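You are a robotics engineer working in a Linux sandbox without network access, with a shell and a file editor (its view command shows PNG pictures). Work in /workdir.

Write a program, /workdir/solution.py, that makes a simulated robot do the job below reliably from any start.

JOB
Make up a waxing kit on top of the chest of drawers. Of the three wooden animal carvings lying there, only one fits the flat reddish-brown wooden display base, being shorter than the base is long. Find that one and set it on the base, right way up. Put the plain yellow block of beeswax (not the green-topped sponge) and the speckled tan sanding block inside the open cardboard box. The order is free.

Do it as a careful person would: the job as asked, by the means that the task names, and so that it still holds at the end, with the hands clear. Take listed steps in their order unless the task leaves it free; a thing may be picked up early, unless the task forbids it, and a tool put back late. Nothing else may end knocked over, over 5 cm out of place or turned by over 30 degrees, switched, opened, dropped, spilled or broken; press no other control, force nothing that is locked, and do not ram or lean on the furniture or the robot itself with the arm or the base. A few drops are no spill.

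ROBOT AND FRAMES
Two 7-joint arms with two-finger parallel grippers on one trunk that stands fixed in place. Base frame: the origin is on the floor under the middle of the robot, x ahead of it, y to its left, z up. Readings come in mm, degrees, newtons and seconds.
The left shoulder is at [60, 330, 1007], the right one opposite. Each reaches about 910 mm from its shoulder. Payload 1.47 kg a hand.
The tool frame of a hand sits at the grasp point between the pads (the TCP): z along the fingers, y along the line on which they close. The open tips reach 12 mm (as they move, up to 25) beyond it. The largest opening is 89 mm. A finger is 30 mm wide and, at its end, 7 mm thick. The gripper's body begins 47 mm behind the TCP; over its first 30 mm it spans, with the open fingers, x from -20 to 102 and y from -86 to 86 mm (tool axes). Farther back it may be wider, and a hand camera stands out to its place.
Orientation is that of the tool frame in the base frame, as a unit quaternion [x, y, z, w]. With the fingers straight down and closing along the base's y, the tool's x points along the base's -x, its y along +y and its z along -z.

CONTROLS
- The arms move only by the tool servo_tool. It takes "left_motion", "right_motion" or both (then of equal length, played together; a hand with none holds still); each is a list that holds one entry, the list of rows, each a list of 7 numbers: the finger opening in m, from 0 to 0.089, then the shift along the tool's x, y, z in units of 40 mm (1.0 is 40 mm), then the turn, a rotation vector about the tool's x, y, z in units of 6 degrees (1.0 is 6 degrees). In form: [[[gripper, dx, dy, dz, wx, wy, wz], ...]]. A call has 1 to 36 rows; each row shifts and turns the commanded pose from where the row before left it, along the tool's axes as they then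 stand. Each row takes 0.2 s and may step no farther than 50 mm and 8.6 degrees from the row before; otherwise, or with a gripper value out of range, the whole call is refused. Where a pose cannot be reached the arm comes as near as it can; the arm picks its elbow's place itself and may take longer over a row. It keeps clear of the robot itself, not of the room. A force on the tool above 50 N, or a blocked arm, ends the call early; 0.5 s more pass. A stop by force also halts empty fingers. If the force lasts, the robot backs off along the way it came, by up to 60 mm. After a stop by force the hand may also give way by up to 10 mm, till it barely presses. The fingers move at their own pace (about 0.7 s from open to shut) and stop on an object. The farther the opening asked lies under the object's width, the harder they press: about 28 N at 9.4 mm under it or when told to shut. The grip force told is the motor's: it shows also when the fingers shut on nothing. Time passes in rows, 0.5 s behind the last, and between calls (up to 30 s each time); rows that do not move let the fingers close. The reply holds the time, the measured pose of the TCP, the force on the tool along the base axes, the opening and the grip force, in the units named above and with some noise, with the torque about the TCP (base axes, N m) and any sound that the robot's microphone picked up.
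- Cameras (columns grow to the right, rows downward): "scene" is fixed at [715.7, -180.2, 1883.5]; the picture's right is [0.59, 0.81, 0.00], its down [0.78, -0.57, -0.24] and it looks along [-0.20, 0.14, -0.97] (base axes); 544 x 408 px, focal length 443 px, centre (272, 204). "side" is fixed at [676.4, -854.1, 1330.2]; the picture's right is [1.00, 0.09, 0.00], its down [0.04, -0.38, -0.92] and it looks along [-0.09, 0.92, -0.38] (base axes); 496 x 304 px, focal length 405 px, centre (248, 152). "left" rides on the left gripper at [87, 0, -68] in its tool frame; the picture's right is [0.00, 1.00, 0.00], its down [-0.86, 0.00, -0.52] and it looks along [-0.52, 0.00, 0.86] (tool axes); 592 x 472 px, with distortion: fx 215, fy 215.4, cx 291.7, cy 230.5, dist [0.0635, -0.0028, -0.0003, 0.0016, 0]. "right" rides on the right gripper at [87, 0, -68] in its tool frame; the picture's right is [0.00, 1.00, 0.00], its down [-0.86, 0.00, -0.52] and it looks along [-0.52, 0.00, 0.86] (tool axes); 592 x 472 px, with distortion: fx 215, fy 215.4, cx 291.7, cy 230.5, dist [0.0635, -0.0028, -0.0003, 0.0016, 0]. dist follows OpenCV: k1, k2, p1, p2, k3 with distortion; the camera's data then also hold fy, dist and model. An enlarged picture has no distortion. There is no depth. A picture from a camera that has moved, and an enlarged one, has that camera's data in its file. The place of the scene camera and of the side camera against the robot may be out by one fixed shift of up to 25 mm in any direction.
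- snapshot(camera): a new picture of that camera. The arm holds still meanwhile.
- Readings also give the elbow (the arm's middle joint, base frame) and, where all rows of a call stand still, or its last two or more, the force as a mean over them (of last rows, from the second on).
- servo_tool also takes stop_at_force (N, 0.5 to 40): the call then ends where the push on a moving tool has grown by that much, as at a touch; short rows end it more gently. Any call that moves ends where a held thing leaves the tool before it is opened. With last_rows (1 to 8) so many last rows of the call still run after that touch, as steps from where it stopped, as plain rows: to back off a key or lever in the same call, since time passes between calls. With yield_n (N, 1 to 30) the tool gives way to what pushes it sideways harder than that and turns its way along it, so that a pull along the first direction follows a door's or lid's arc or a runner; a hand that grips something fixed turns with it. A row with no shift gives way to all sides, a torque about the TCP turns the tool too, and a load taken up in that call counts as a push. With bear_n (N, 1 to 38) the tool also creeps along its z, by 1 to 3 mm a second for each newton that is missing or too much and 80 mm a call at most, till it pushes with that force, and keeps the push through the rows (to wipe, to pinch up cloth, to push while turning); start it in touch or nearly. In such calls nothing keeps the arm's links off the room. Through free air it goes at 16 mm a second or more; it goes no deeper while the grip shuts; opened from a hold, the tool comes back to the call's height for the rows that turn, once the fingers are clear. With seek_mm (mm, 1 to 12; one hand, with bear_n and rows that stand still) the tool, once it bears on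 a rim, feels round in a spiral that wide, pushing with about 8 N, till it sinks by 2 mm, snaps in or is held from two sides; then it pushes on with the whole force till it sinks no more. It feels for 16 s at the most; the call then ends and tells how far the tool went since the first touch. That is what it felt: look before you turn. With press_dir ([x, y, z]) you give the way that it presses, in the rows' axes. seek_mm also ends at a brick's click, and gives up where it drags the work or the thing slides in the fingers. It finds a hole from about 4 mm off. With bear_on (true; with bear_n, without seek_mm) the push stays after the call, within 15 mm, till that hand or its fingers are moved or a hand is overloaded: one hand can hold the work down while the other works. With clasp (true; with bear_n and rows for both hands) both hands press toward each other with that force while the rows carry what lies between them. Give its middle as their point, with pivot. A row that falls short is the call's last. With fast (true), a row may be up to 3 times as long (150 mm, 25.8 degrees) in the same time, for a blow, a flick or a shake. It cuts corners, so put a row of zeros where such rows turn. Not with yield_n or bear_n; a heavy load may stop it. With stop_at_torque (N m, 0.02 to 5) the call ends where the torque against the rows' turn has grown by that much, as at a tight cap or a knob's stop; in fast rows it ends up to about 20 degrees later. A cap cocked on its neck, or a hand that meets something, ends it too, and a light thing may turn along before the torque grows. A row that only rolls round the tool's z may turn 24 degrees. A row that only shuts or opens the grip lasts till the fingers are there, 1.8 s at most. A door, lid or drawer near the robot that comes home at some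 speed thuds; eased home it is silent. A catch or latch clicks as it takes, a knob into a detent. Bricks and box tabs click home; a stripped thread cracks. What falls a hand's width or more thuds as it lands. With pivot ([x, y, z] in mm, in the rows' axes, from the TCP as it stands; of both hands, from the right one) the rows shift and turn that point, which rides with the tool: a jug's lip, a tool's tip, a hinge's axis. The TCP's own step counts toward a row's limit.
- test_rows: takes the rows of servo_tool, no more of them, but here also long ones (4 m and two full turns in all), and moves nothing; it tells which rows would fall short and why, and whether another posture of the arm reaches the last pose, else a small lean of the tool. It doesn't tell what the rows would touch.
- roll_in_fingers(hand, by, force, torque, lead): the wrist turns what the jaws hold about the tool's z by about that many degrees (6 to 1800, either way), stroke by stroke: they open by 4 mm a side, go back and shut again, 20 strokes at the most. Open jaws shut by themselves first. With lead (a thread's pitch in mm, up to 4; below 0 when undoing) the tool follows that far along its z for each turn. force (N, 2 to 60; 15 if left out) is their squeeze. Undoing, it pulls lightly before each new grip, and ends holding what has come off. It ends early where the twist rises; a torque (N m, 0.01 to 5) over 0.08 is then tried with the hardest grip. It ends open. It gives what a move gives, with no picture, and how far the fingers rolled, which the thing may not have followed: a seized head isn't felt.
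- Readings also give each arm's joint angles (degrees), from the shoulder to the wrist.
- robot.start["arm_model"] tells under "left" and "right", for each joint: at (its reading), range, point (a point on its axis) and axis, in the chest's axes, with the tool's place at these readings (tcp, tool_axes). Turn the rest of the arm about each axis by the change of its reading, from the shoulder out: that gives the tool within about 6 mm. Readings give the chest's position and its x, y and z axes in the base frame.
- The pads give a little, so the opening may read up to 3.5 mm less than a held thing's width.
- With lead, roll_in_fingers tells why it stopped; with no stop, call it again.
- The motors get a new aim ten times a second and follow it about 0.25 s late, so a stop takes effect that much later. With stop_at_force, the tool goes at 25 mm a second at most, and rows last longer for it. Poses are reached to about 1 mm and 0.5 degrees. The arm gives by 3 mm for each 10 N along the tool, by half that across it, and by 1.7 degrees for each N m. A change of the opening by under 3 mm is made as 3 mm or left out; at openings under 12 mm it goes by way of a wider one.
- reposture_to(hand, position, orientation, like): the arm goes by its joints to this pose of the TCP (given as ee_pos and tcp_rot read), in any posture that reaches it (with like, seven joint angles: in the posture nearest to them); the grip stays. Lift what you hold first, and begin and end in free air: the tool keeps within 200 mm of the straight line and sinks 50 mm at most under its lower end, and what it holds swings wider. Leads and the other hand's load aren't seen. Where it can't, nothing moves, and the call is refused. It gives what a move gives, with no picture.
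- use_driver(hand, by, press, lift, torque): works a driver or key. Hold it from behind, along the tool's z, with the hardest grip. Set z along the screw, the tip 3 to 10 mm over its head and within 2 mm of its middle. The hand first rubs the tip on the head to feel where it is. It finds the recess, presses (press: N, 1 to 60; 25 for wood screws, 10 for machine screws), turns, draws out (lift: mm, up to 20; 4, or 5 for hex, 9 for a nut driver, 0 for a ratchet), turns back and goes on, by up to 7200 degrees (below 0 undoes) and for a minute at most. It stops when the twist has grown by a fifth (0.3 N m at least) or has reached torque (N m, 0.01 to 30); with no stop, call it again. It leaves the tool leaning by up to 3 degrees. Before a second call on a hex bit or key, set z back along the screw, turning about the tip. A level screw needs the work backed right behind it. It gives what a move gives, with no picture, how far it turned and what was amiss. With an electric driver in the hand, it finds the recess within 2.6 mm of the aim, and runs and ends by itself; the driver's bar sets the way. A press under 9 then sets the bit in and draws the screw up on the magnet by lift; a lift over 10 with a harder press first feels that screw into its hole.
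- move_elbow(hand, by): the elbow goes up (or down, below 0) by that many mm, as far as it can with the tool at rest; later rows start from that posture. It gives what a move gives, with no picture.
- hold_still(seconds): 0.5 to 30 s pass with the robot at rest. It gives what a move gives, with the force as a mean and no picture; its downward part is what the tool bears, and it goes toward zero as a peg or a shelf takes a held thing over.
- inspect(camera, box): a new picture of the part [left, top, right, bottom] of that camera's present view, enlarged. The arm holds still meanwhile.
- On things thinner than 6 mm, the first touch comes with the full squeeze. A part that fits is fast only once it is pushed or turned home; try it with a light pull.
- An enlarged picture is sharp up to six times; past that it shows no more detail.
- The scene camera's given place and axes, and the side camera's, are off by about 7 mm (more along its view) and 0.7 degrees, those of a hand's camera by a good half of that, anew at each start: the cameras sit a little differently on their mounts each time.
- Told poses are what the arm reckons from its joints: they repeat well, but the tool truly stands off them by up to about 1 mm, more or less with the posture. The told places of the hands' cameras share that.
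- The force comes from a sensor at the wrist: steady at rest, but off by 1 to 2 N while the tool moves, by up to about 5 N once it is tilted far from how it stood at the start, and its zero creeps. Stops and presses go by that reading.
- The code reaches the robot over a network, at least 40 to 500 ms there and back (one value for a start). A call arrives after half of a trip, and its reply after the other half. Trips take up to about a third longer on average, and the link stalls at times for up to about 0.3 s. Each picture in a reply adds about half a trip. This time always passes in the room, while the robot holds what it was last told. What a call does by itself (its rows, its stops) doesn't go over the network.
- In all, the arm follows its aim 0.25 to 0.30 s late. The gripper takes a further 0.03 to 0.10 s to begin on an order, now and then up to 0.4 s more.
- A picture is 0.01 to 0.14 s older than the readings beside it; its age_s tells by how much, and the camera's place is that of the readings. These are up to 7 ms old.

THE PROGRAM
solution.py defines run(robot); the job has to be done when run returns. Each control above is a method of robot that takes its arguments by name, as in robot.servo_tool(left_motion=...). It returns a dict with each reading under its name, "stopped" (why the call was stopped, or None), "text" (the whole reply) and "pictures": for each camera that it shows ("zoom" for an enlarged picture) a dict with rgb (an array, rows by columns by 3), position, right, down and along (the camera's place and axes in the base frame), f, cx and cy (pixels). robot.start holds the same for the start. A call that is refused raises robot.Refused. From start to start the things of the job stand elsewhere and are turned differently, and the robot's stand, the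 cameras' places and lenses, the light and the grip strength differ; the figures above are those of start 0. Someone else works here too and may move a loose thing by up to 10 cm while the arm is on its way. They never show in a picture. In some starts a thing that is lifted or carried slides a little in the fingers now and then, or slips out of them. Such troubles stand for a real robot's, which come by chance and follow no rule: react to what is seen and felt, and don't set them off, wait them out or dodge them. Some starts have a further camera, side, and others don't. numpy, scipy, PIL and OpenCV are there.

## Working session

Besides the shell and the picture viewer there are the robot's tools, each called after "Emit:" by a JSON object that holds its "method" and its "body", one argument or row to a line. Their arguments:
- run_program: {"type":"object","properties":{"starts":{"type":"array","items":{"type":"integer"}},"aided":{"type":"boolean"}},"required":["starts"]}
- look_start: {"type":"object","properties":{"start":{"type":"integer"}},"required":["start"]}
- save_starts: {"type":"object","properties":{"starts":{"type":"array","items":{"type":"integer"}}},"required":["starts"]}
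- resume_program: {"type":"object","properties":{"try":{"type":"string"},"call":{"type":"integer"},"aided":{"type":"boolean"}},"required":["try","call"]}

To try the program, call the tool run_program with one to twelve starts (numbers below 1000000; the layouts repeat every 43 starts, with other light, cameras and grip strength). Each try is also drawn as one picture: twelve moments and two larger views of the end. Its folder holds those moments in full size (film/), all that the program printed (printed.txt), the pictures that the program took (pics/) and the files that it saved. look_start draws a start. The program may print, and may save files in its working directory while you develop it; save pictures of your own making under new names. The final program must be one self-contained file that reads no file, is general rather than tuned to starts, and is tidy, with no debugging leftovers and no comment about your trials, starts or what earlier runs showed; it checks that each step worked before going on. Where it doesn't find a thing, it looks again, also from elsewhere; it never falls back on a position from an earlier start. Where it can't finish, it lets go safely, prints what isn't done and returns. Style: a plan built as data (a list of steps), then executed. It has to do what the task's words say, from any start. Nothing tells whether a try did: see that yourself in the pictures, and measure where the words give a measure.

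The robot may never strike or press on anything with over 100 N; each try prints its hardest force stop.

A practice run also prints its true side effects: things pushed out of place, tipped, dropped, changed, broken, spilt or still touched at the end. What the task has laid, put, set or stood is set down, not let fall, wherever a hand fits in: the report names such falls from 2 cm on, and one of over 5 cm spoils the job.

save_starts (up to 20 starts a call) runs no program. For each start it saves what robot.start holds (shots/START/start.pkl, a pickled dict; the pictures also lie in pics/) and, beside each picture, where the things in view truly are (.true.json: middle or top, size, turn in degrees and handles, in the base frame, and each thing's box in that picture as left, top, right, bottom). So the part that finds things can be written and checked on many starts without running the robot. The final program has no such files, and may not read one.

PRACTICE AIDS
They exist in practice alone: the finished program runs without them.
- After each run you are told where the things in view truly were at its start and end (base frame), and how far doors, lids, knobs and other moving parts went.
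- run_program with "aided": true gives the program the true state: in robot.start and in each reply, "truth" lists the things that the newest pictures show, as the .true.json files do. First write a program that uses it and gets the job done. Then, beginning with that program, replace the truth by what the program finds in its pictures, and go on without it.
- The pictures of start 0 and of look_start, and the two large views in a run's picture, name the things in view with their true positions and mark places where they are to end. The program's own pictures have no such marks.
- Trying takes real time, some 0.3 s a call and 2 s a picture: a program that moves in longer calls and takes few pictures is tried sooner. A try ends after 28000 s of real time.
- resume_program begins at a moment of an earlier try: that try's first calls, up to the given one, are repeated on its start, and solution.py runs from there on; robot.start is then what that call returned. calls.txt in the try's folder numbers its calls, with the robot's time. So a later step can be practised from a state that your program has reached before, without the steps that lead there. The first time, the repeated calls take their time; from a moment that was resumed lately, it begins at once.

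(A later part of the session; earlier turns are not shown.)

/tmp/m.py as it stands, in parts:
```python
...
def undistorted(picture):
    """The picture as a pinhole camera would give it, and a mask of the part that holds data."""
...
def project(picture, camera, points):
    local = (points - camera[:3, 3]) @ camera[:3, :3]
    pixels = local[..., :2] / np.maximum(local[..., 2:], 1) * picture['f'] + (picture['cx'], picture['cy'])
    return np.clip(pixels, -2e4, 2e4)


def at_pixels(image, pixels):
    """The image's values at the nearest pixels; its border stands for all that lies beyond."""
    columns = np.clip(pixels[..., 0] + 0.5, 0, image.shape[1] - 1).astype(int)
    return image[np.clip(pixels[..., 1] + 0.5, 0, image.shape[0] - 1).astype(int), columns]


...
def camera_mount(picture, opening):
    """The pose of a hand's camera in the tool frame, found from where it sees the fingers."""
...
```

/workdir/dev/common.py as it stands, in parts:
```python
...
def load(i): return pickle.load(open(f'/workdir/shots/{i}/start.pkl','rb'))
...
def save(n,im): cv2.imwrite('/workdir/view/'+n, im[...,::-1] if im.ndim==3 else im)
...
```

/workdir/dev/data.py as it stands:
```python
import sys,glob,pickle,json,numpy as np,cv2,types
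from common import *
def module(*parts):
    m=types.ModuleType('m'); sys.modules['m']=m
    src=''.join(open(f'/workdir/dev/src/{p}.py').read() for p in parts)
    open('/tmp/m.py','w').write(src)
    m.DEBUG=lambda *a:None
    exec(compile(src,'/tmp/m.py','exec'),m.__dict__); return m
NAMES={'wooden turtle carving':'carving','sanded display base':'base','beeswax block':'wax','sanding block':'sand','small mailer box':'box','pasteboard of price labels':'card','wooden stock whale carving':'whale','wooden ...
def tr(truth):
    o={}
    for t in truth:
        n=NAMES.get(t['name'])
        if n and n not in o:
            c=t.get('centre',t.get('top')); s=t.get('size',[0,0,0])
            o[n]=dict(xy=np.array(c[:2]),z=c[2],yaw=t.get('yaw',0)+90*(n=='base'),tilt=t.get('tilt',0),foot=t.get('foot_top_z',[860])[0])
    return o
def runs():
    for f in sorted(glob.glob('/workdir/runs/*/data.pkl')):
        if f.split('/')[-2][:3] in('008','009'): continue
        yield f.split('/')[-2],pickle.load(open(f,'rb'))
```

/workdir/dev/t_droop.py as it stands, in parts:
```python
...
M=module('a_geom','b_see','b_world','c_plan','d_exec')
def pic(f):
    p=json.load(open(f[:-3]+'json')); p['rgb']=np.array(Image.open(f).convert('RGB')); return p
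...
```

Emit:
{"method": "run_program", "body": {
  "starts": [14003,14131,14259,14387,14515,14643,14771,14899,15027,15155,15283,15411]
}}

```text
start 14003: the program ran to its end; ended at 298 s after 142 calls; force stops 0; side effects: none; picture: runs/042_start14003/film.png
truly, at the start (base frame, mm): wooden turtle carving middle [532.0, 161.0, 872.0], turned 94.0 degrees; sanded display base middle [826.0, 182.0, 870.0], turned -61.0 degrees; beeswax block middle [613.0, -123.0, 872.0], turned -61.0 degrees; small mailer box top [855.0, -49.0, 863.0], turned 3.0 degrees; sanding block middle [776.0, -264.0, 875.0], turned 32.0 degrees; dolphin price label middle [532.0, -45.0, 861.0], turned -90.0 degrees; shark price label middle [564.0, -45.0, 861.0], turned -90.0 degrees; pasteboard of price labels middle [548.0, -20.0, 861.0], turned 0.0 degrees; turtle price label middle [532.0, 5.0, 861.0], turned -90.0 degrees; whale price label middle [564.0, 5.0, 861.0], turned -90.0 degrees
truly, at the end (base frame, mm): wooden turtle carving middle [830.0, 184.0, 892.0], turned -151.0 degrees; sanded display base middle [826.0, 182.0, 870.0], turned -61.0 degrees; beeswax block middle [911.0, -37.0, 876.0], turned 51.0 degrees; small mailer box top [855.0, -48.0, 863.0], turned 3.0 degrees; sanding block middle [814.0, -47.0, 879.0], turned 43.0 degrees
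truly, parts that move: small mailer box first short flap turns from 0 (shut) to 110 (open) degrees: 98 at the start, 98 to 98.1 on the way, 98.1 at the end; small mailer box back long flap turns from 0 (shut) to 110 (open) degrees: 100 at the start, 100 to 100.2 on the way, 100.2 at the end; small mailer box front long flap turns from 0 (shut) to 110 (open) degrees: 104 at the start, 100.7 to 104 on the way, 101.1 at the end; small mailer box second short flap turns from 0 (shut) to 110 (open) degrees: 102 at the start, 102 to 102.1 on the way, 102.1 at the end; top chest drawer slides from 0 (shut) to 393 (open) mm: 0 at the start, 0 to 0 on the way, 0 at the end
The waxing kit is made up.

start 14131: the program ran to its end; ended at 254 s after 135 calls; force stops 0; side effects: none; picture: runs/042_start14131/film.png
truly, at the start (base frame, mm): wooden turtle carving middle [579.0, 5.0, 872.0], turned 128.0 degrees; sanded display base middle [785.0, 81.0, 870.0], turned -140.0 degrees; beeswax block middle [747.0, -393.0, 872.0], turned 153.0 degrees; small mailer box top [854.0, -198.0, 863.0], turned -139.0 degrees; sanding block middle [559.0, -346.0, 875.0], turned 136.0 degrees; turtle price label middle [572.0, -107.0, 861.0], turned -90.0 degrees
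truly, at the end (base frame, mm): wooden turtle carving middle [787.0, 79.0, 892.0], turned 130.0 degrees; sanded display base middle [785.0, 81.0, 870.0], turned -140.0 degrees; beeswax block middle [901.0, -163.0, 876.0], turned 174.0 degrees; small mailer box top [856.0, -197.0, 863.0], turned -138.0 degrees; sanding block middle [826.0, -225.0, 879.0], turned -178.0 degrees
truly, parts that move: small mailer box front long flap turns from 0 (shut) to 110 (open) degrees: 104 at the start, 100.8 to 104 on the way, 101 at the end; small mailer box second short flap turns from 0 (shut) to 110 (open) degrees: 102 at the start, 102 to 102.1 on the way, 102.1 at the end; small mailer box first short flap turns from 0 (shut) to 110 (open) degrees: 98 at the start, 98 to 98.3 on the way, 98.3 at the end; small mailer box back long flap turns from 0 (shut) to 110 (open) degrees: 100 at the start, 100 to 101.3 on the way, 101.3 at the end; top chest drawer slides from 0 (shut) to 393 (open) mm: 0 at the start, 0 to 0 on the way, 0 at the end
The waxing kit is made up.

start 14259: the program ran to its end; ended at 310 s after 154 calls; force stops 0; side effects: none; picture: runs/042_start14259/film.png
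truly, at the start (base frame, mm): wooden turtle carving middle [565.0, 78.0, 872.0], turned -69.0 degrees; sanded display base middle [798.0, 215.0, 870.0], turned -84.0 degrees; beeswax block middle [748.0, -213.0, 872.0], turned -139.0 degrees; small mailer box top [846.0, -53.0, 863.0], turned 174.0 degrees; sanding block middle [631.0, -313.0, 875.0], turned -57.0 degrees; turtle price label middle [572.0, -16.0, 861.0], turned -90.0 degrees; dolphin price label middle [572.0, -66.0, 861.0], turned -90.0 degrees; pasteboard of price labels middle [588.0, -41.0, 861.0], turned 0.0 degrees; whale price label middle [604.0, -16.0, 861.0], turned -90.0 degrees; shark price label middle [604.0, -66.0, 861.0], turned -90.0 degrees; small mailer box second short flap middle [730.0, -41.0, 968.0], turned to 102.0 degrees (shut 0.0, open 110.0)
truly, at the end (base frame, mm): wooden turtle carving middle [797.0, 215.0, 892.0], turned 6.0 degrees; sanded display base middle [798.0, 215.0, 870.0], turned -84.0 degrees; beeswax block middle [903.0, -56.0, 876.0], turned -140.0 degrees; small mailer box top [845.0, -52.0, 863.0], turned 173.0 degrees; sanding block middle [807.0, -47.0, 879.0], turned 34.0 degrees
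truly, parts that move: small mailer box second short flap turns from 0 (shut) to 110 (open) degrees: 102 at the start, 100.6 to 102 on the way, 101.1 at the end; small mailer box front long flap turns from 0 (shut) to 110 (open) degrees: 104 at the start, 104 to 104.8 on the way, 104.8 at the end; small mailer box back long flap turns from 0 (shut) to 110 (open) degrees: 100 at the start, 100 to 100.4 on the way, 100.4 at the end; small mailer box first short flap turns from 0 (shut) to 110 (open) degrees: 98 at the start, 98 to 101.4 on the way, 101.4 at the end; top chest drawer slides from 0 (shut) to 393 (open) mm: 0 at the start, 0 to 0 on the way, 0 at the end
The waxing kit is made up.

start 14387: the program ran to its end; ended at 1394 s after 704 calls; force stops 0; side effects: mailer left was changed; picture: runs/042_start14387/film.png
truly, at the start (base frame, mm): wooden turtle carving middle [602.0, 181.0, 872.0], turned 134.0 degrees; sanded display base middle [730.0, 165.0, 870.0], turned 0.0 degrees; beeswax block middle [594.0, -285.0, 872.0], turned -173.0 degrees; small mailer box top [845.0, -41.0, 863.0], turned 101.0 degrees; sanding block middle [769.0, -267.0, 875.0], turned -142.0 degrees; turtle price label middle [572.0, -50.0, 861.0], turned -90.0 degrees; dolphin price label middle [572.0, -100.0, 861.0], turned -90.0 degrees; whale price label middle [604.0, -50.0, 861.0], turned -90.0 degrees; pasteboard of price labels middle [588.0, -75.0, 861.0], turned 0.0 degrees; shark price label middle [604.0, -100.0, 861.0], turned -90.0 degrees
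truly, at the end (base frame, mm): wooden turtle carving middle [733.0, 164.0, 892.0], turned 86.0 degrees; sanded display base middle [730.0, 165.0, 870.0], turned 0.0 degrees; beeswax block middle [579.0, -279.0, 872.0], turned -177.0 degrees; small mailer box top [842.0, -39.0, 863.0], turned 100.0 degrees; sanding block middle [839.0, -54.0, 879.0], turned -111.0 degrees
truly, parts that move: small mailer box second short flap turns from 0 (shut) to 110 (open) degrees: 102 at the start, 100.4 to 102 on the way, 101 at the end; small mailer box back long flap turns from 0 (shut) to 110 (open) degrees: 100 at the start, 100 to 101.6 on the way, 101.6 at the end; small mailer box first short flap turns from 0 (shut) to 110 (open) degrees: 98 at the start, -0 to 98 on the way, -0 at the end; small mailer box front long flap turns from 0 (shut) to 110 (open) degrees: 104 at the start, 104 to 104.4 on the way, 104.4 at the end
Trying to set the carving that fits on the display base: the short carving slipped out of the fingers.
Trying to set the carving that fits on the display base: the short carving is not where it was.
Trying to put the sanding block in the box: the sanding block slipped out of the fingers.
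Trying to put the beeswax in the box: the beeswax met something on its way into the box.
Trying to put the beeswax in the box: the beeswax met something on its way into the box.
Trying to put the beeswax in the box: the beeswax met something on its way into the box.
Trying to put the beeswax in the box: the beeswax met something on its way into the box.
Trying to put the beeswax in the box: the beeswax met something on its way into the box.
Trying to put the beeswax in the box: the beeswax slipped out of the fingers.
Trying to put the beeswax in the box: the beeswax met something on its way into the box.
Trying to put the beeswax in the box: the beeswax met something on its way into the box.
Trying to put the beeswax in the box: the beeswax met something on its way into the box.
Trying to put the beeswax in the box: the beeswax slipped out of the fingers.
Trying to put the beeswax in the box: the beeswax met something on its way into the box.
Trying to put the beeswax in the box: the beeswax met something on its way into the box.
Trying to put the beeswax in the box: the beeswax met something on its way into the box.
Trying to put the beeswax in the box: the beeswax met something on its way into the box.
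Trying to put the beeswax in the box: the beeswax met something on its way into the box.
Trying to put the beeswax in the box: the beeswax met something on its way into the box.
Trying to put the beeswax in the box: the beeswax met something on its way into the box.
Trying to put the beeswax in the box: the beeswax met something on its way into the box.
Trying to put the beeswax in the box: the beeswax met something on its way into the box.
Trying to put the beeswax in the box: the beeswax met something on its way into the box.
Not done: put the beeswax in the box; set down the sanding block, which slipped and lies where it fell.

start 14515: the program ran to its end; ended at 347 s after 157 calls; force stops 0; side effects: none; picture: runs/042_start14515/film.png
truly, at the start (base frame, mm): wooden turtle carving middle [591.0, 90.0, 872.0], turned -97.0 degrees; sanded display base middle [781.0, 184.0, 870.0], turned -20.0 degrees; beeswax block middle [649.0, -189.0, 872.0], turned 180.0 degrees; small mailer box top [848.0, 22.0, 863.0], turned 174.0 degrees; sanding block middle [731.0, -353.0, 875.0], turned -39.0 degrees; dolphin price label middle [572.0, -75.0, 861.0], turned -90.0 degrees; turtle price label middle [572.0, -25.0, 861.0], turned -90.0 degrees; pasteboard of price labels middle [588.0, -50.0, 861.0], turned 0.0 degrees; shark price label middle [604.0, -75.0, 861.0], turned -90.0 degrees; whale price label middle [604.0, -25.0, 861.0], turned -90.0 degrees; small mailer box second short flap middle [732.0, 34.0, 968.0], turned to 102.0 degrees (shut 0.0, open 110.0)
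truly, at the end (base frame, mm): wooden turtle carving middle [782.0, 185.0, 892.0], turned -84.0 degrees; sanded display base middle [781.0, 184.0, 870.0], turned -20.0 degrees; beeswax block middle [905.0, 17.0, 876.0], turned -138.0 degrees; small mailer box top [845.0, 17.0, 863.0], turned 175.0 degrees; sanding block middle [807.0, 21.0, 879.0], turned 35.0 degrees
truly, parts that move: small mailer box second short flap turns from 0 (shut) to 110 (open) degrees: 102 at the start, 100.6 to 102 on the way, 101.1 at the end; small mailer box back long flap turns from 0 (shut) to 110 (open) degrees: 100 at the start, 100 to 100.1 on the way, 100.1 at the end; small mailer box front long flap turns from 0 (shut) to 110 (open) degrees: 104 at the start, 104 to 104.2 on the way, 104.2 at the end; small mailer box first short flap turns from 0 (shut) to 110 (open) degrees: 98 at the start, 98 to 98.1 on the way, 98.1 at the end; top chest drawer slides from 0 (shut) to 393 (open) mm: 0 at the start, 0 to 0 on the way, 0 at the end
Trying to set the carving that fits on the display base: the short carving slipped out of the fingers.
The waxing kit is made up.

start 14643: the program ran to its end; ended at 334 s after 155 calls; force stops 0; side effects: none; picture: runs/042_start14643/film.png
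truly, at the start (base frame, mm): wooden turtle carving middle [578.0, 35.0, 872.0], turned -88.0 degrees; sanded display base middle [765.0, 119.0, 870.0], turned -7.0 degrees; beeswax block middle [755.0, -382.0, 872.0], turned 139.0 degrees; small mailer box top [787.0, -180.0, 863.0], turned -84.0 degrees; sanding block middle [606.0, -366.0, 875.0], turned -60.0 degrees; dolphin price label middle [572.0, -156.0, 861.0], turned -90.0 degrees
truly, at the end (base frame, mm): wooden turtle carving middle [767.0, 120.0, 892.0], turned -86.0 degrees; sanded display base middle [765.0, 119.0, 870.0], turned -7.0 degrees; beeswax block middle [782.0, -120.0, 876.0], turned -131.0 degrees; small mailer box top [784.0, -179.0, 863.0], turned -83.0 degrees; sanding block middle [789.0, -216.0, 879.0], turned 57.0 degrees
truly, parts that move: small mailer box front long flap turns from 0 (shut) to 110 (open) degrees: 104 at the start, 104 to 104.1 on the way, 104.1 at the end; small mailer box first short flap turns from 0 (shut) to 110 (open) degrees: 98 at the start, 98 to 99.6 on the way, 99.6 at the end; small mailer box back long flap turns from 0 (shut) to 110 (open) degrees: 100 at the start, 100 to 101.4 on the way, 101.4 at the end; small mailer box second short flap turns from 0 (shut) to 110 (open) degrees: 102 at the start, 100.8 to 102 on the way, 101.1 at the end; top chest drawer slides from 0 (shut) to 393 (open) mm: 0 at the start, 0 to 0 on the way, 0 at the end; second chest drawer slides from 0 (shut) to 393 (open) mm: 0 at the start, 0 to 0 on the way, 0 at the end
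Trying to set the carving that fits on the display base: the fingers closed to 0 mm on the short carving.
The waxing kit is made up.

start 14771: the program ran to its end; ended at 288 s after 153 calls; force stops 0; side effects: none; picture: runs/042_start14771/film.png
truly, at the start (base frame, mm): wooden turtle carving middle [627.0, -20.0, 872.0], turned -53.0 degrees; sanded display base middle [794.0, 88.0, 870.0], turned 59.0 degrees; beeswax block middle [747.0, -434.0, 872.0], turned 166.0 degrees; small mailer box top [836.0, -136.0, 863.0], turned -24.0 degrees; sanding block middle [724.0, -341.0, 875.0], turned 170.0 degrees; wooden stock whale carving middle [630.0, 239.0, 879.0], turned 0.0 degrees; turtle price label middle [572.0, -126.0, 861.0], turned -90.0 degrees
truly, at the end (base frame, mm): wooden turtle carving middle [794.0, 91.0, 892.0], turned -31.0 degrees; sanded display base middle [794.0, 88.0, 870.0], turned 59.0 degrees; beeswax block middle [889.0, -157.0, 876.0], turned -158.0 degrees; small mailer box top [832.0, -137.0, 863.0], turned -25.0 degrees; sanding block middle [797.0, -119.0, 879.0], turned 15.0 degrees
truly, parts that move: small mailer box first short flap turns from 0 (shut) to 110 (open) degrees: 98 at the start, 98 to 101.4 on the way, 101.1 at the end; small mailer box back long flap turns from 0 (shut) to 110 (open) degrees: 100 at the start, 100 to 101.1 on the way, 101.1 at the end; small mailer box front long flap turns from 0 (shut) to 110 (open) degrees: 104 at the start, 104 to 104.1 on the way, 104.1 at the end; small mailer box second short flap turns from 0 (shut) to 110 (open) degrees: 102 at the start, 102 to 102.4 on the way, 102.4 at the end; top chest drawer slides from 0 (shut) to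 393 (open) mm: 0 at the start, 0 to 0 on the way, 0 at the end
The waxing kit is made up.

start 14899: the program ran to its end; ended at 382 s after 191 calls; force stops 0; side effects: none; picture: runs/042_start14899/film.png
truly, at the start (base frame, mm): wooden turtle carving middle [595.0, 40.0, 872.0], turned -103.0 degrees; sanded display base middle [819.0, 143.0, 870.0], turned 81.0 degrees; beeswax block middle [734.0, -139.0, 872.0], turned 128.0 degrees; small mailer box top [878.0, -145.0, 863.0], turned 99.0 degrees; sanding block middle [762.0, -381.0, 875.0], turned -89.0 degrees; dolphin price label middle [622.0, -123.0, 861.0], turned -90.0 degrees; turtle price label middle [622.0, -73.0, 861.0], turned -90.0 degrees
truly, at the end (base frame, mm): wooden turtle carving middle [813.0, 146.0, 892.0], turned -6.0 degrees; sanded display base middle [819.0, 143.0, 870.0], turned 81.0 degrees; beeswax block middle [871.0, -88.0, 876.0], turned -128.0 degrees; small mailer box top [877.0, -147.0, 863.0], turned 99.0 degrees; sanding block middle [884.0, -184.0, 879.0], turned -120.0 degrees
truly, parts that move: small mailer box back long flap turns from 0 (shut) to 110 (open) degrees: 100 at the start, 100 to 100.1 on the way, 100.1 at the end; small mailer box second short flap turns from 0 (shut) to 110 (open) degrees: 102 at the start, 102 to 102.1 on the way, 102.1 at the end; small mailer box front long flap turns from 0 (shut) to 110 (open) degrees: 104 at the start, 104 to 104.1 on the way, 104.1 at the end; small mailer box first short flap turns from 0 (shut) to 110 (open) degrees: 98 at the start, 98 to 101.2 on the way, 100.8 at the end; top chest drawer slides from 0 (shut) to 393 (open) mm: 0 at the start, 0 to 0 on the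 way, 0 at the end; second chest drawer slides from 0 (shut) to 393 (open) mm: 0 at the start, 0 to 0 on the way, 0 at the end
Trying to set the carving that fits on the display base: the fingers closed to 0 mm on the short carving.
The waxing kit is made up.

start 15027: the program ran to its end; ended at 291 s after 156 calls; force stops 0; side effects: none; picture: runs/042_start15027/film.png
truly, at the start (base frame, mm): wooden turtle carving middle [556.0, 154.0, 872.0], turned 74.0 degrees; sanded display base middle [750.0, 152.0, 870.0], turned 10.0 degrees; beeswax block middle [633.0, -218.0, 872.0], turned -147.0 degrees; small mailer box top [834.0, -91.0, 863.0], turned 132.0 degrees; sanding block middle [741.0, -323.0, 875.0], turned -167.0 degrees; turtle price label middle [572.0, -68.0, 861.0], turned -90.0 degrees; whale price label middle [604.0, -68.0, 861.0], turned -90.0 degrees; pasteboard of price labels middle [588.0, -93.0, 861.0], turned 0.0 degrees; dolphin price label middle [572.0, -118.0, 861.0], turned -90.0 degrees; wooden stock whale carving middle [630.0, 297.0, 879.0], turned 0.0 degrees; shark price label middle [604.0, -118.0, 861.0], turned -90.0 degrees; small mailer box second short flap middle [756.0, -4.0, 968.0], turned to 102.0 degrees (shut 0.0, open 110.0)
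truly, at the end (base frame, mm): wooden turtle carving middle [751.0, 154.0, 892.0], turned -82.0 degrees; sanded display base middle [750.0, 152.0, 870.0], turned 10.0 degrees; beeswax block middle [803.0, -44.0, 876.0], turned -96.0 degrees; small mailer box top [835.0, -89.0, 863.0], turned 131.0 degrees; sanding block middle [863.0, -118.0, 879.0], turned -88.0 degrees
truly, parts that move: small mailer box second short flap turns from 0 (shut) to 110 (open) degrees: 102 at the start, 102 to 102.1 on the way, 102.1 at the end; small mailer box back long flap turns from 0 (shut) to 110 (open) degrees: 100 at the start, 100 to 101.7 on the way, 100.5 at the end; small mailer box front long flap turns from 0 (shut) to 110 (open) degrees: 104 at the start, 104 to 104.7 on the way, 104.7 at the end; small mailer box first short flap turns from 0 (shut) to 110 (open) degrees: 98 at the start, 98 to 98 on the way, 98 at the end; top chest drawer slides from 0 (shut) to 393 (open) mm: 0 at the start, 0 to 0 on the way, 0 at the end; second chest drawer slides from 0 (shut) to 393 (open) mm: 0 at the start, 0 to 0 on the way, 0 at the end
The waxing kit is made up.

start 15155: the program ran to its end; ended at 330 s after 160 calls; force stops 0; side effects: none; picture: runs/042_start15155/film.png
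truly, at the start (base frame, mm): wooden turtle carving middle [642.0, 143.0, 872.0], turned -121.0 degrees; sanded display base middle [792.0, 139.0, 870.0], turned -43.0 degrees; beeswax block middle [710.0, -6.0, 872.0], turned 106.0 degrees; small mailer box top [853.0, -278.0, 863.0], turned -98.0 degrees; sanding block middle [679.0, -388.0, 875.0], turned -148.0 degrees; turtle price label middle [604.0, -45.0, 861.0], turned -90.0 degrees; pasteboard of price labels middle [620.0, -70.0, 861.0], turned 0.0 degrees; whale price label middle [636.0, -45.0, 861.0], turned -90.0 degrees; dolphin price label middle [604.0, -95.0, 861.0], turned -90.0 degrees; shark price label middle [636.0, -95.0, 861.0], turned -90.0 degrees
truly, at the end (base frame, mm): wooden turtle carving middle [792.0, 139.0, 892.0], turned 47.0 degrees; sanded display base middle [792.0, 139.0, 870.0], turned -43.0 degrees; beeswax block middle [864.0, -219.0, 876.0], turned 35.0 degrees; small mailer box top [852.0, -278.0, 863.0], turned -98.0 degrees; sanding block middle [847.0, -316.0, 879.0], turned -138.0 degrees
truly, parts that move: small mailer box front long flap turns from 0 (shut) to 110 (open) degrees: 104 at the start, 104 to 104.1 on the way, 104.1 at the end; small mailer box first short flap turns from 0 (shut) to 110 (open) degrees: 98 at the start, 97.9 to 99 on the way, 99 at the end; small mailer box second short flap turns from 0 (shut) to 110 (open) degrees: 102 at the start, 100.6 to 102 on the way, 101.2 at the end; small mailer box back long flap turns from 0 (shut) to 110 (open) degrees: 100 at the start, 100 to 101 on the way, 101 at the end; top chest drawer slides from 0 (shut) to 393 (open) mm: 0 at the start, 0 to 0 on the way, 0 at the end; second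 chest drawer slides from 0 (shut) to 393 (open) mm: 0 at the start, 0 to 0 on the way, 0 at the end
The waxing kit is made up.

start 15283: the program ran to its end; ended at 466 s after 237 calls; force stops 0; side effects: none; picture: runs/042_start15283/film.png
truly, at the start (base frame, mm): wooden turtle carving middle [688.0, 197.0, 872.0], turned -28.0 degrees; sanded display base middle [858.0, 180.0, 870.0], turned -110.0 degrees; beeswax block middle [783.0, 21.0, 872.0], turned 38.0 degrees; small mailer box top [892.0, -232.0, 863.0], turned -111.0 degrees; sanding block middle [643.0, -268.0, 875.0], turned 7.0 degrees
truly, at the end (base frame, mm): wooden turtle carving middle [857.0, 184.0, 892.0], turned -14.0 degrees; sanded display base middle [858.0, 180.0, 870.0], turned -110.0 degrees; beeswax block middle [917.0, -175.0, 876.0], turned 23.0 degrees; small mailer box top [890.0, -230.0, 863.0], turned -111.0 degrees; sanding block middle [876.0, -267.0, 879.0], turned 29.0 degrees
truly, parts that move: small mailer box front long flap turns from 0 (shut) to 110 (open) degrees: 104 at the start, 104 to 104.1 on the way, 104.1 at the end; small mailer box second short flap turns from 0 (shut) to 110 (open) degrees: 102 at the start, 100.1 to 102 on the way, 100.9 at the end; small mailer box first short flap turns from 0 (shut) to 110 (open) degrees: 98 at the start, 98 to 98.1 on the way, 98.1 at the end; small mailer box back long flap turns from 0 (shut) to 110 (open) degrees: 100 at the start, 100 to 100.6 on the way, 100.6 at the end; top chest drawer slides from 0 (shut) to 393 (open) mm: 0 at the start, 0 to 0 on the way, 0 at the end
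Trying to set the carving that fits on the display base: the short carving is not where it was.
Trying to put the sanding block in the box: the sanding block met something on its way into the box.
Trying to put the beeswax in the box: the beeswax slipped out of the fingers.
The waxing kit is made up.

start 15411: the program ran to its end; ended at 331 s after 154 calls; force stops 0; side effects: none; picture: runs/042_start15411/film.png
truly, at the start (base frame, mm): wooden turtle carving middle [629.0, 251.0, 872.0], turned -101.0 degrees; sanded display base middle [813.0, 231.0, 870.0], turned 156.0 degrees; beeswax block middle [574.0, -233.0, 872.0], turned 145.0 degrees; small mailer box top [869.0, 19.0, 863.0], turned -131.0 degrees; sanding block middle [558.0, -365.0, 875.0], turned 169.0 degrees; dolphin price label middle [572.0, -3.0, 861.0], turned -90.0 degrees; shark price label middle [604.0, -3.0, 861.0], turned -90.0 degrees; pasteboard of price labels middle [588.0, 22.0, 861.0], turned 0.0 degrees; turtle price label middle [572.0, 47.0, 861.0], turned -90.0 degrees; whale price label middle [604.0, 47.0, 861.0], turned -90.0 degrees
truly, at the end (base frame, mm): wooden turtle carving middle [811.0, 230.0, 892.0], turned 54.0 degrees; sanded display base middle [813.0, 231.0, 870.0], turned 156.0 degrees; beeswax block middle [911.0, 57.0, 876.0], turned -178.0 degrees; small mailer box top [869.0, 17.0, 863.0], turned -131.0 degrees; sanding block middle [844.0, -15.0, 879.0], turned -171.0 degrees
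truly, parts that move: small mailer box front long flap turns from 0 (shut) to 110 (open) degrees: 104 at the start, 95.4 to 106.4 on the way, 100.7 at the end; small mailer box second short flap turns from 0 (shut) to 110 (open) degrees: 102 at the start, 102 to 102.1 on the way, 102.1 at the end; small mailer box first short flap turns from 0 (shut) to 110 (open) degrees: 98 at the start, 98 to 99.9 on the way, 99.9 at the end; small mailer box back long flap turns from 0 (shut) to 110 (open) degrees: 100 at the start, 100 to 104.5 on the way, 104.4 at the end; top chest drawer slides from 0 (shut) to 393 (open) mm: 0 at the start, 0 to 0 on the way, 0 at the end
Trying to put the beeswax in the box: the beeswax slipped out of the fingers.
The waxing kit is made up.
```

View /workdir/runs/042_start14387/film.png

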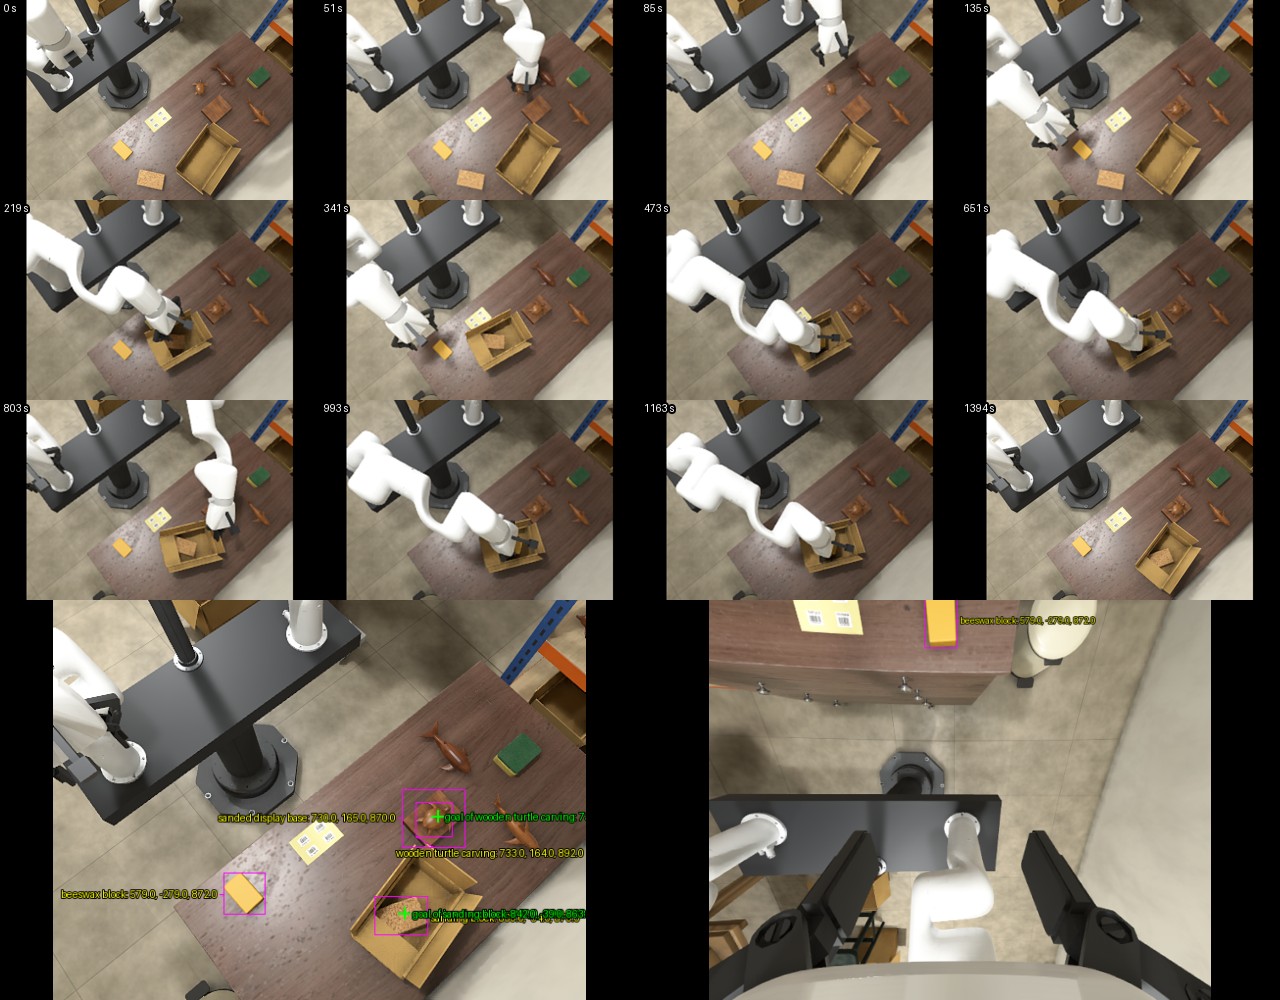

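```bash
cd /workdir/runs/042_start14387; sed -n 62,135p calls.txt | cut -c1-60 | paste - - - ; ls pics | grep -E "^(09|1[0-6]).*png" | tr '\n' ' '
```

```text
62 111.8 s servo_tool	63 113.6 s servo_tool	64 115.5 s servo_tool
65 116.8 s servo_tool	66 119.7 s reposture_to	67 121.0 s hold_still
68 121.3 s snapshot	69 124.7 s reposture_to	70 128.1 s reposture_to
71 129.4 s hold_still	72 129.7 s snapshot	73 133.7 s reposture_to
74 134.9 s hold_still	75 135.2 s snapshot	76 138.0 s reposture_to
77 139.3 s hold_still	78 139.6 s snapshot	79 144.4 s reposture_to
80 147.3 s reposture_to	81 150.6 s servo_tool	82 151.8 s hold_still
83 152.2 s snapshot	84 156.8 s servo_tool	85 158.2 s servo_tool
86 163.5 s servo_tool	87 164.8 s servo_tool	88 167.1 s servo_tool
89 168.3 s servo_tool	90 169.8 s servo_tool	91 172.2 s reposture_to
92 173.5 s hold_still	93 173.7 s snapshot	94 178.2 s reposture_to
95 180.4 s reposture_to	96 184.3 s servo_tool	97 185.6 s hold_still
98 185.9 s snapshot	99 189.6 s servo_tool	100 191.4 s servo_tool
101 193.4 s servo_tool	102 197.0 s servo_tool	103 198.3 s hold_still
104 198.5 s snapshot	105 200.8 s servo_tool	106 206.2 s servo_tool
107 208.1 s servo_tool	108 209.8 s servo_tool	109 212.8 s servo_tool
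110 214.6 s servo_tool	111 215.9 s servo_tool	112 217.1 s servo_tool
113 219.1 s reposture_to	114 220.5 s hold_still	115 220.8 s snapshot
116 224.1 s reposture_to	117 225.3 s hold_still	118 225.6 s snapshot
119 227.8 s reposture_to	120 229.2 s hold_still	121 229.5 s snapshot
122 232.0 s reposture_to	123 233.3 s hold_still	124 233.6 s snapshot
125 237.6 s reposture_to	126 238.9 s hold_still	127 239.2 s snapshot
128 243.0 s servo_tool	129 244.3 s hold_still	130 244.5 s snapshot
131 248.4 s servo_tool	132 250.4 s servo_tool	133 252.2 s servo_tool
134 256.3 s servo_tool	135 257.5 s hold_still	
092_right.png 096_right.png 099_right.png 105_left.png 118_left.png 124_right.png 131_right.png 144_right.png 147_right.png 150_right.png 154_right.png 157_right.png 161_right.png 168_right.png 
```

```bash
cd /workdir/runs/042_start14387; python - <<'E'
from PIL import Image, ImageDraw
ns=['131','144','168']
W=Image.new('RGB',(592*3,472))
for k,n in enumerate(ns):
    im=Image.open(f'pics/{n}_right.png').convert('RGB'); ImageDraw.Draw(im).text((5,5),n,fill=(255,0,0)); W.paste(im,(592*k,0))
W.save('/tmp/w.png')
E
```

```text
(no output)
```

View /tmp/w.png

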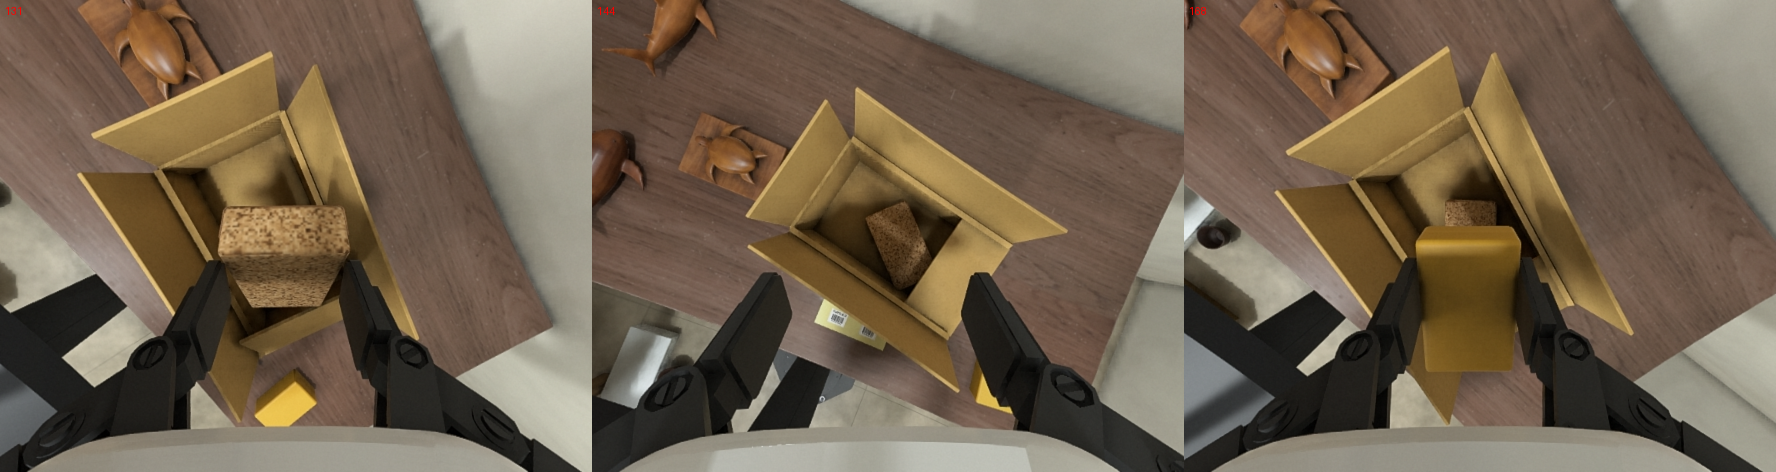

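```bash
cd /workdir/dev; cat > t_heldfit.py <<'E'
from t_droop import *
from itertools import product
res=[]
for r in sorted(glob.glob('/workdir/runs/0[1-4]*')):
    if not glob.glob(r+'/pics/000_right.png') or r.split('/')[-1]<'013': continue
    mounts={}
    for f in sorted(glob.glob(r+'/pics/*_right.png')+glob.glob(r+'/pics/*_left.png')):
        j=json.load(open(f[:-3]+'json'))
        if not 1135<j['position'][2]<1180 or '/000_' in f: continue
        hand=f[:-4].split('_')[-1]; p=pic(f)
        if hand not in mounts: mounts[hand]=M.camera_mount(pic(f'{r}/pics/000_{hand}.png'),88.8)
        mt=mounts[hand]; im=M.undistorted(p)[0]
        dark=lambda y:np.mean([M.at_pixels(im.max(2),M.project(p,mt,np.array([(14.,s*y,z)])))[0] for s in(1,-1) for z in(0,5,10)])
        if dark(49)<60 and dark(35)>60 or min(dark(35),dark(29))>70: continue
        name='wax' if dark(28.5)<dark(35.5) and dark(38)>50 else 'sand'
        c=M.project(p,mt,np.array([(0,0,10.)]))[0].astype(int)
        res.append((r.split('/')[-1],f.split('/')[-1][:3],name,im[c[1]-105:c[1]+125,c[0]-70:c[0]+70].astype(np.uint8)))
pickle.dump(res,open('/tmp/held.pkl','wb')); print(len(res))
E
python t_heldfit.py; python - <<'E'
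import pickle,numpy as np,cv2
res=pickle.load(open('/tmp/held.pkl','rb'))
import os
slip=lambda r:'slipped' in open(f'/workdir/runs/{r}/printed.txt').read()
sel=[x for x in res if slip(x[0]) and x[3].shape==(230,140,3)]
print(len(sel))
ims=[]
for r,n,name,im in sel:
    im=cv2.resize(im,None,fx=.7,fy=.7,interpolation=cv2.INTER_AREA); cv2.putText(im,r.replace('_start','/'),(1,10),0,.35,(0,255,0)); ims.append(im)
k=20; ims+=[0*ims[0]]*(-len(ims)%k)
cv2.imwrite('/tmp/w.png',np.vstack([np.hstack(ims[i:i+k]) for i in range(0,len(ims),k)])[...,::-1])
E
```

```text
337
159
```

View /tmp/w.png

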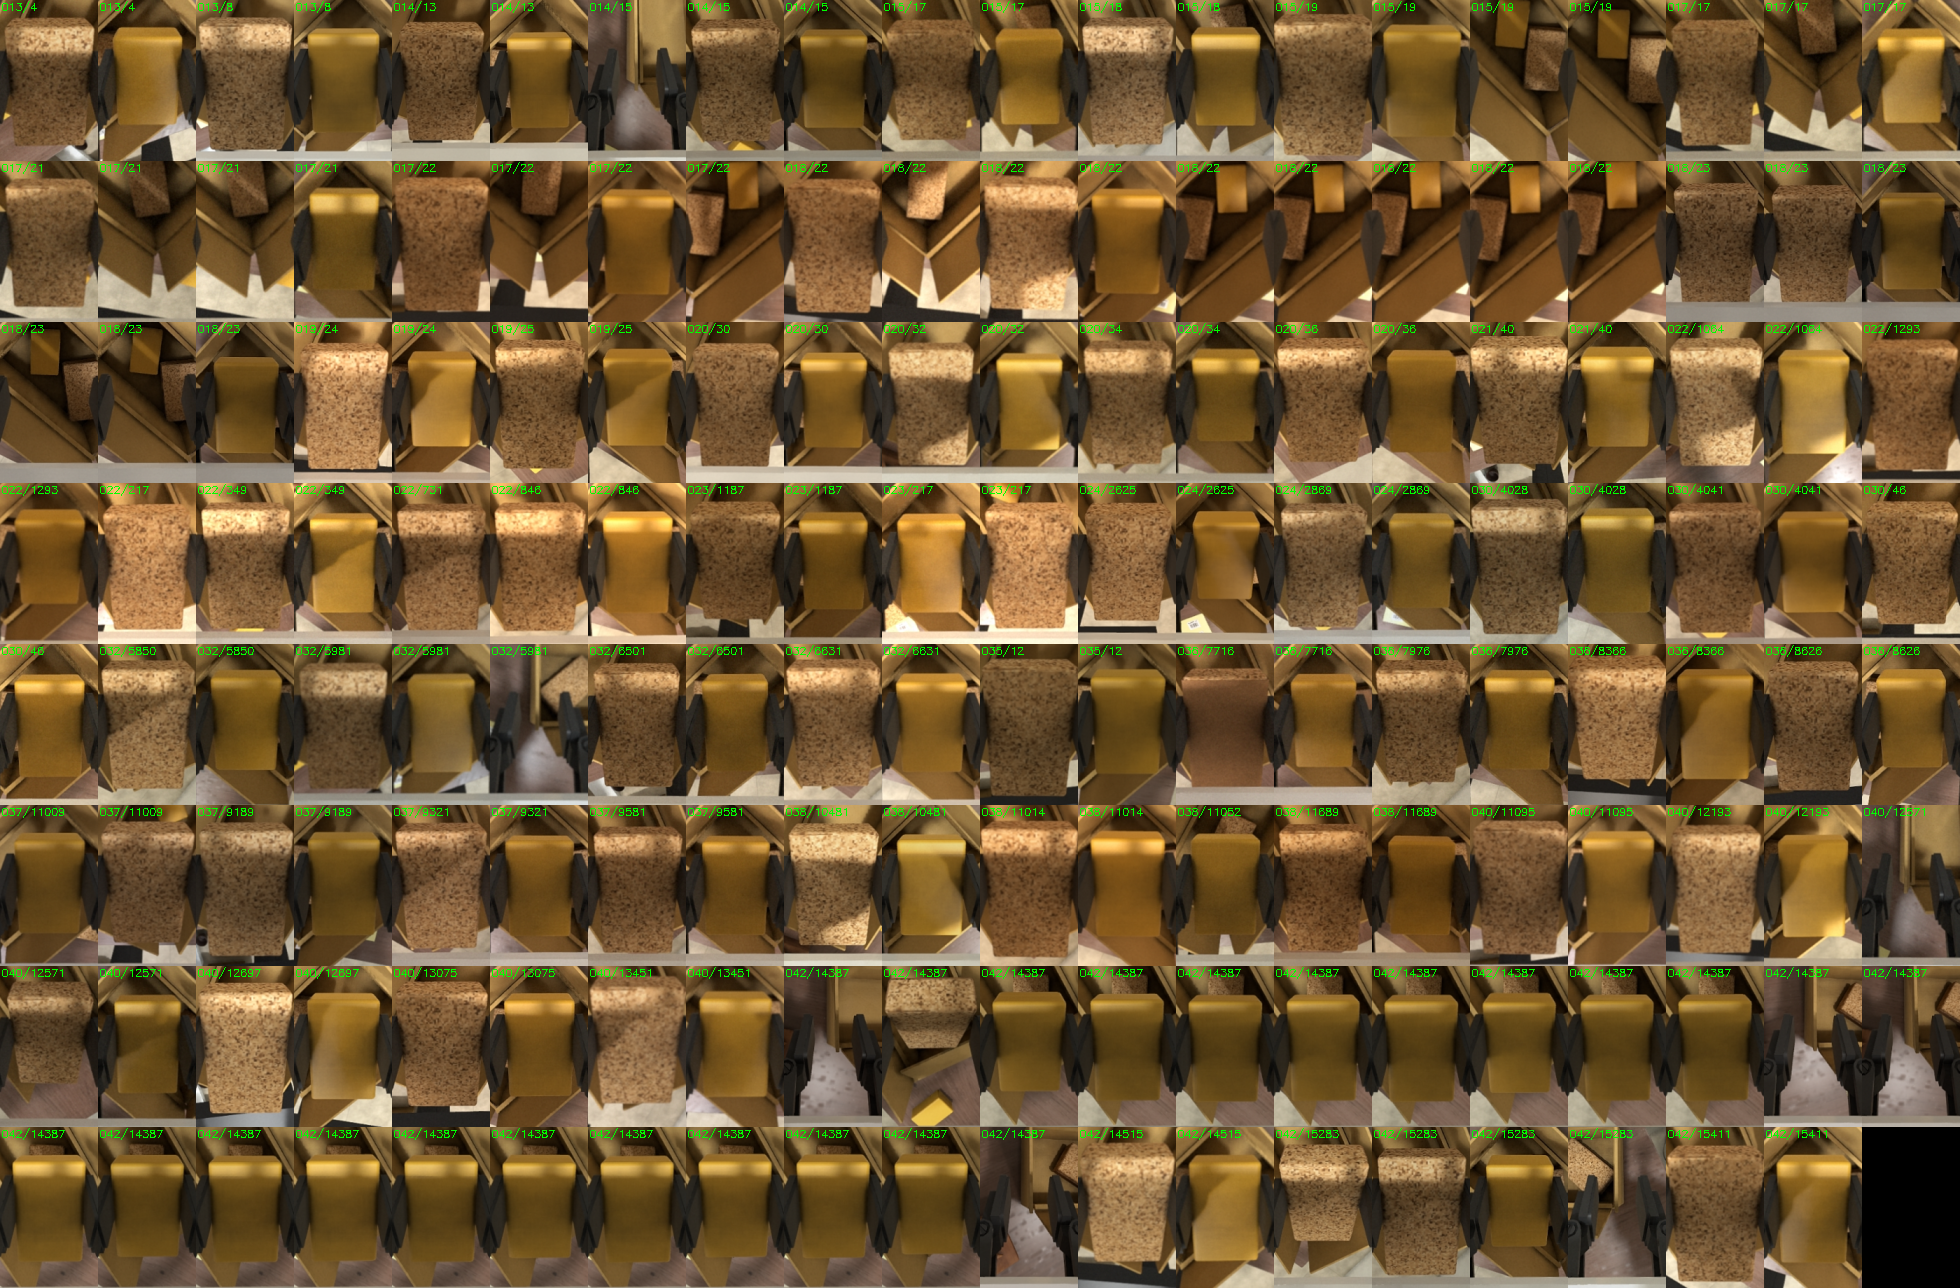

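```bash
cd /workdir/dev; ls; ls src; wc -l src/*.py ../solution.py; cat final.py
```

```text
a.py
build.sh
c.py
col.py
common.py
data.py
dry.py
dry_show.py
e1.py
e2.py
e3.py
f.py
f2.py
f3.py
final.py
final_v1.py
final_v2.py
final_v3.py
final_v4.py
final_v5.py
final_v6.py
final_v7.py
g.py
kin0.py
lib0.py
opt.py
opt2.py
opt3.py
rebuild.py
rp.py
src
src_v1
src_v3a
t_all.py
t_axis.py
t_blob.py
t_cal.py
t_card.py
t_carv.py
t_carv2.py
t_carv3.py
t_col.py
t_col2.py
t_col3.py
t_conf.py
t_conf2.py
t_depth.py
t_droop.py
t_false.py
t_fit.py
t_flap.py
t_held.py
t_heldfit.py
t_heldpics.py
t_hid.py
t_hid2.py
t_inbox.py
t_look.py
t_post.py
t_regrip.py
t_reseat.py
t_route.py
t_search.py
t_show.py
t_start.py
t_survey.py
t_top.py
t_top2.py
t_top3.py
t_trace.py
t_trace2.py
t_trace3.py
t_trace4.py
t_v.py
vis.py
a_geom.py
b_see.py
b_world.py
c_plan.py
d_exec.py
r1.py
z_aided.py
z_drop.py
z_exp.py
z_log.py
z_resume.py
z_stage.py
   324 src/a_geom.py
   317 src/b_see.py
   193 src/b_world.py
   329 src/c_plan.py
   449 src/d_exec.py
     7 src/r1.py
    68 src/z_aided.py
     7 src/z_drop.py
    33 src/z_exp.py
    30 src/z_log.py
    11 src/z_resume.py
    19 src/z_stage.py
  1600 ../solution.py
  3387 total
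import re
s=''.join(open(f'/workdir/dev/src/{n}.py').read() for n in('a_geom','b_see','b_world','c_plan','d_exec'))
s=''.join(l for l in s.splitlines(True) if 'DEBUG(' not in l)
s=s.replace('''        seen = self.world.take_in([view], names, held and held.name)
        return names[0] in seen
''','''        return names[0] in self.world.take_in([view], names, held and held.name)
''')
open('/workdir/solution.py','w').write(s)
```

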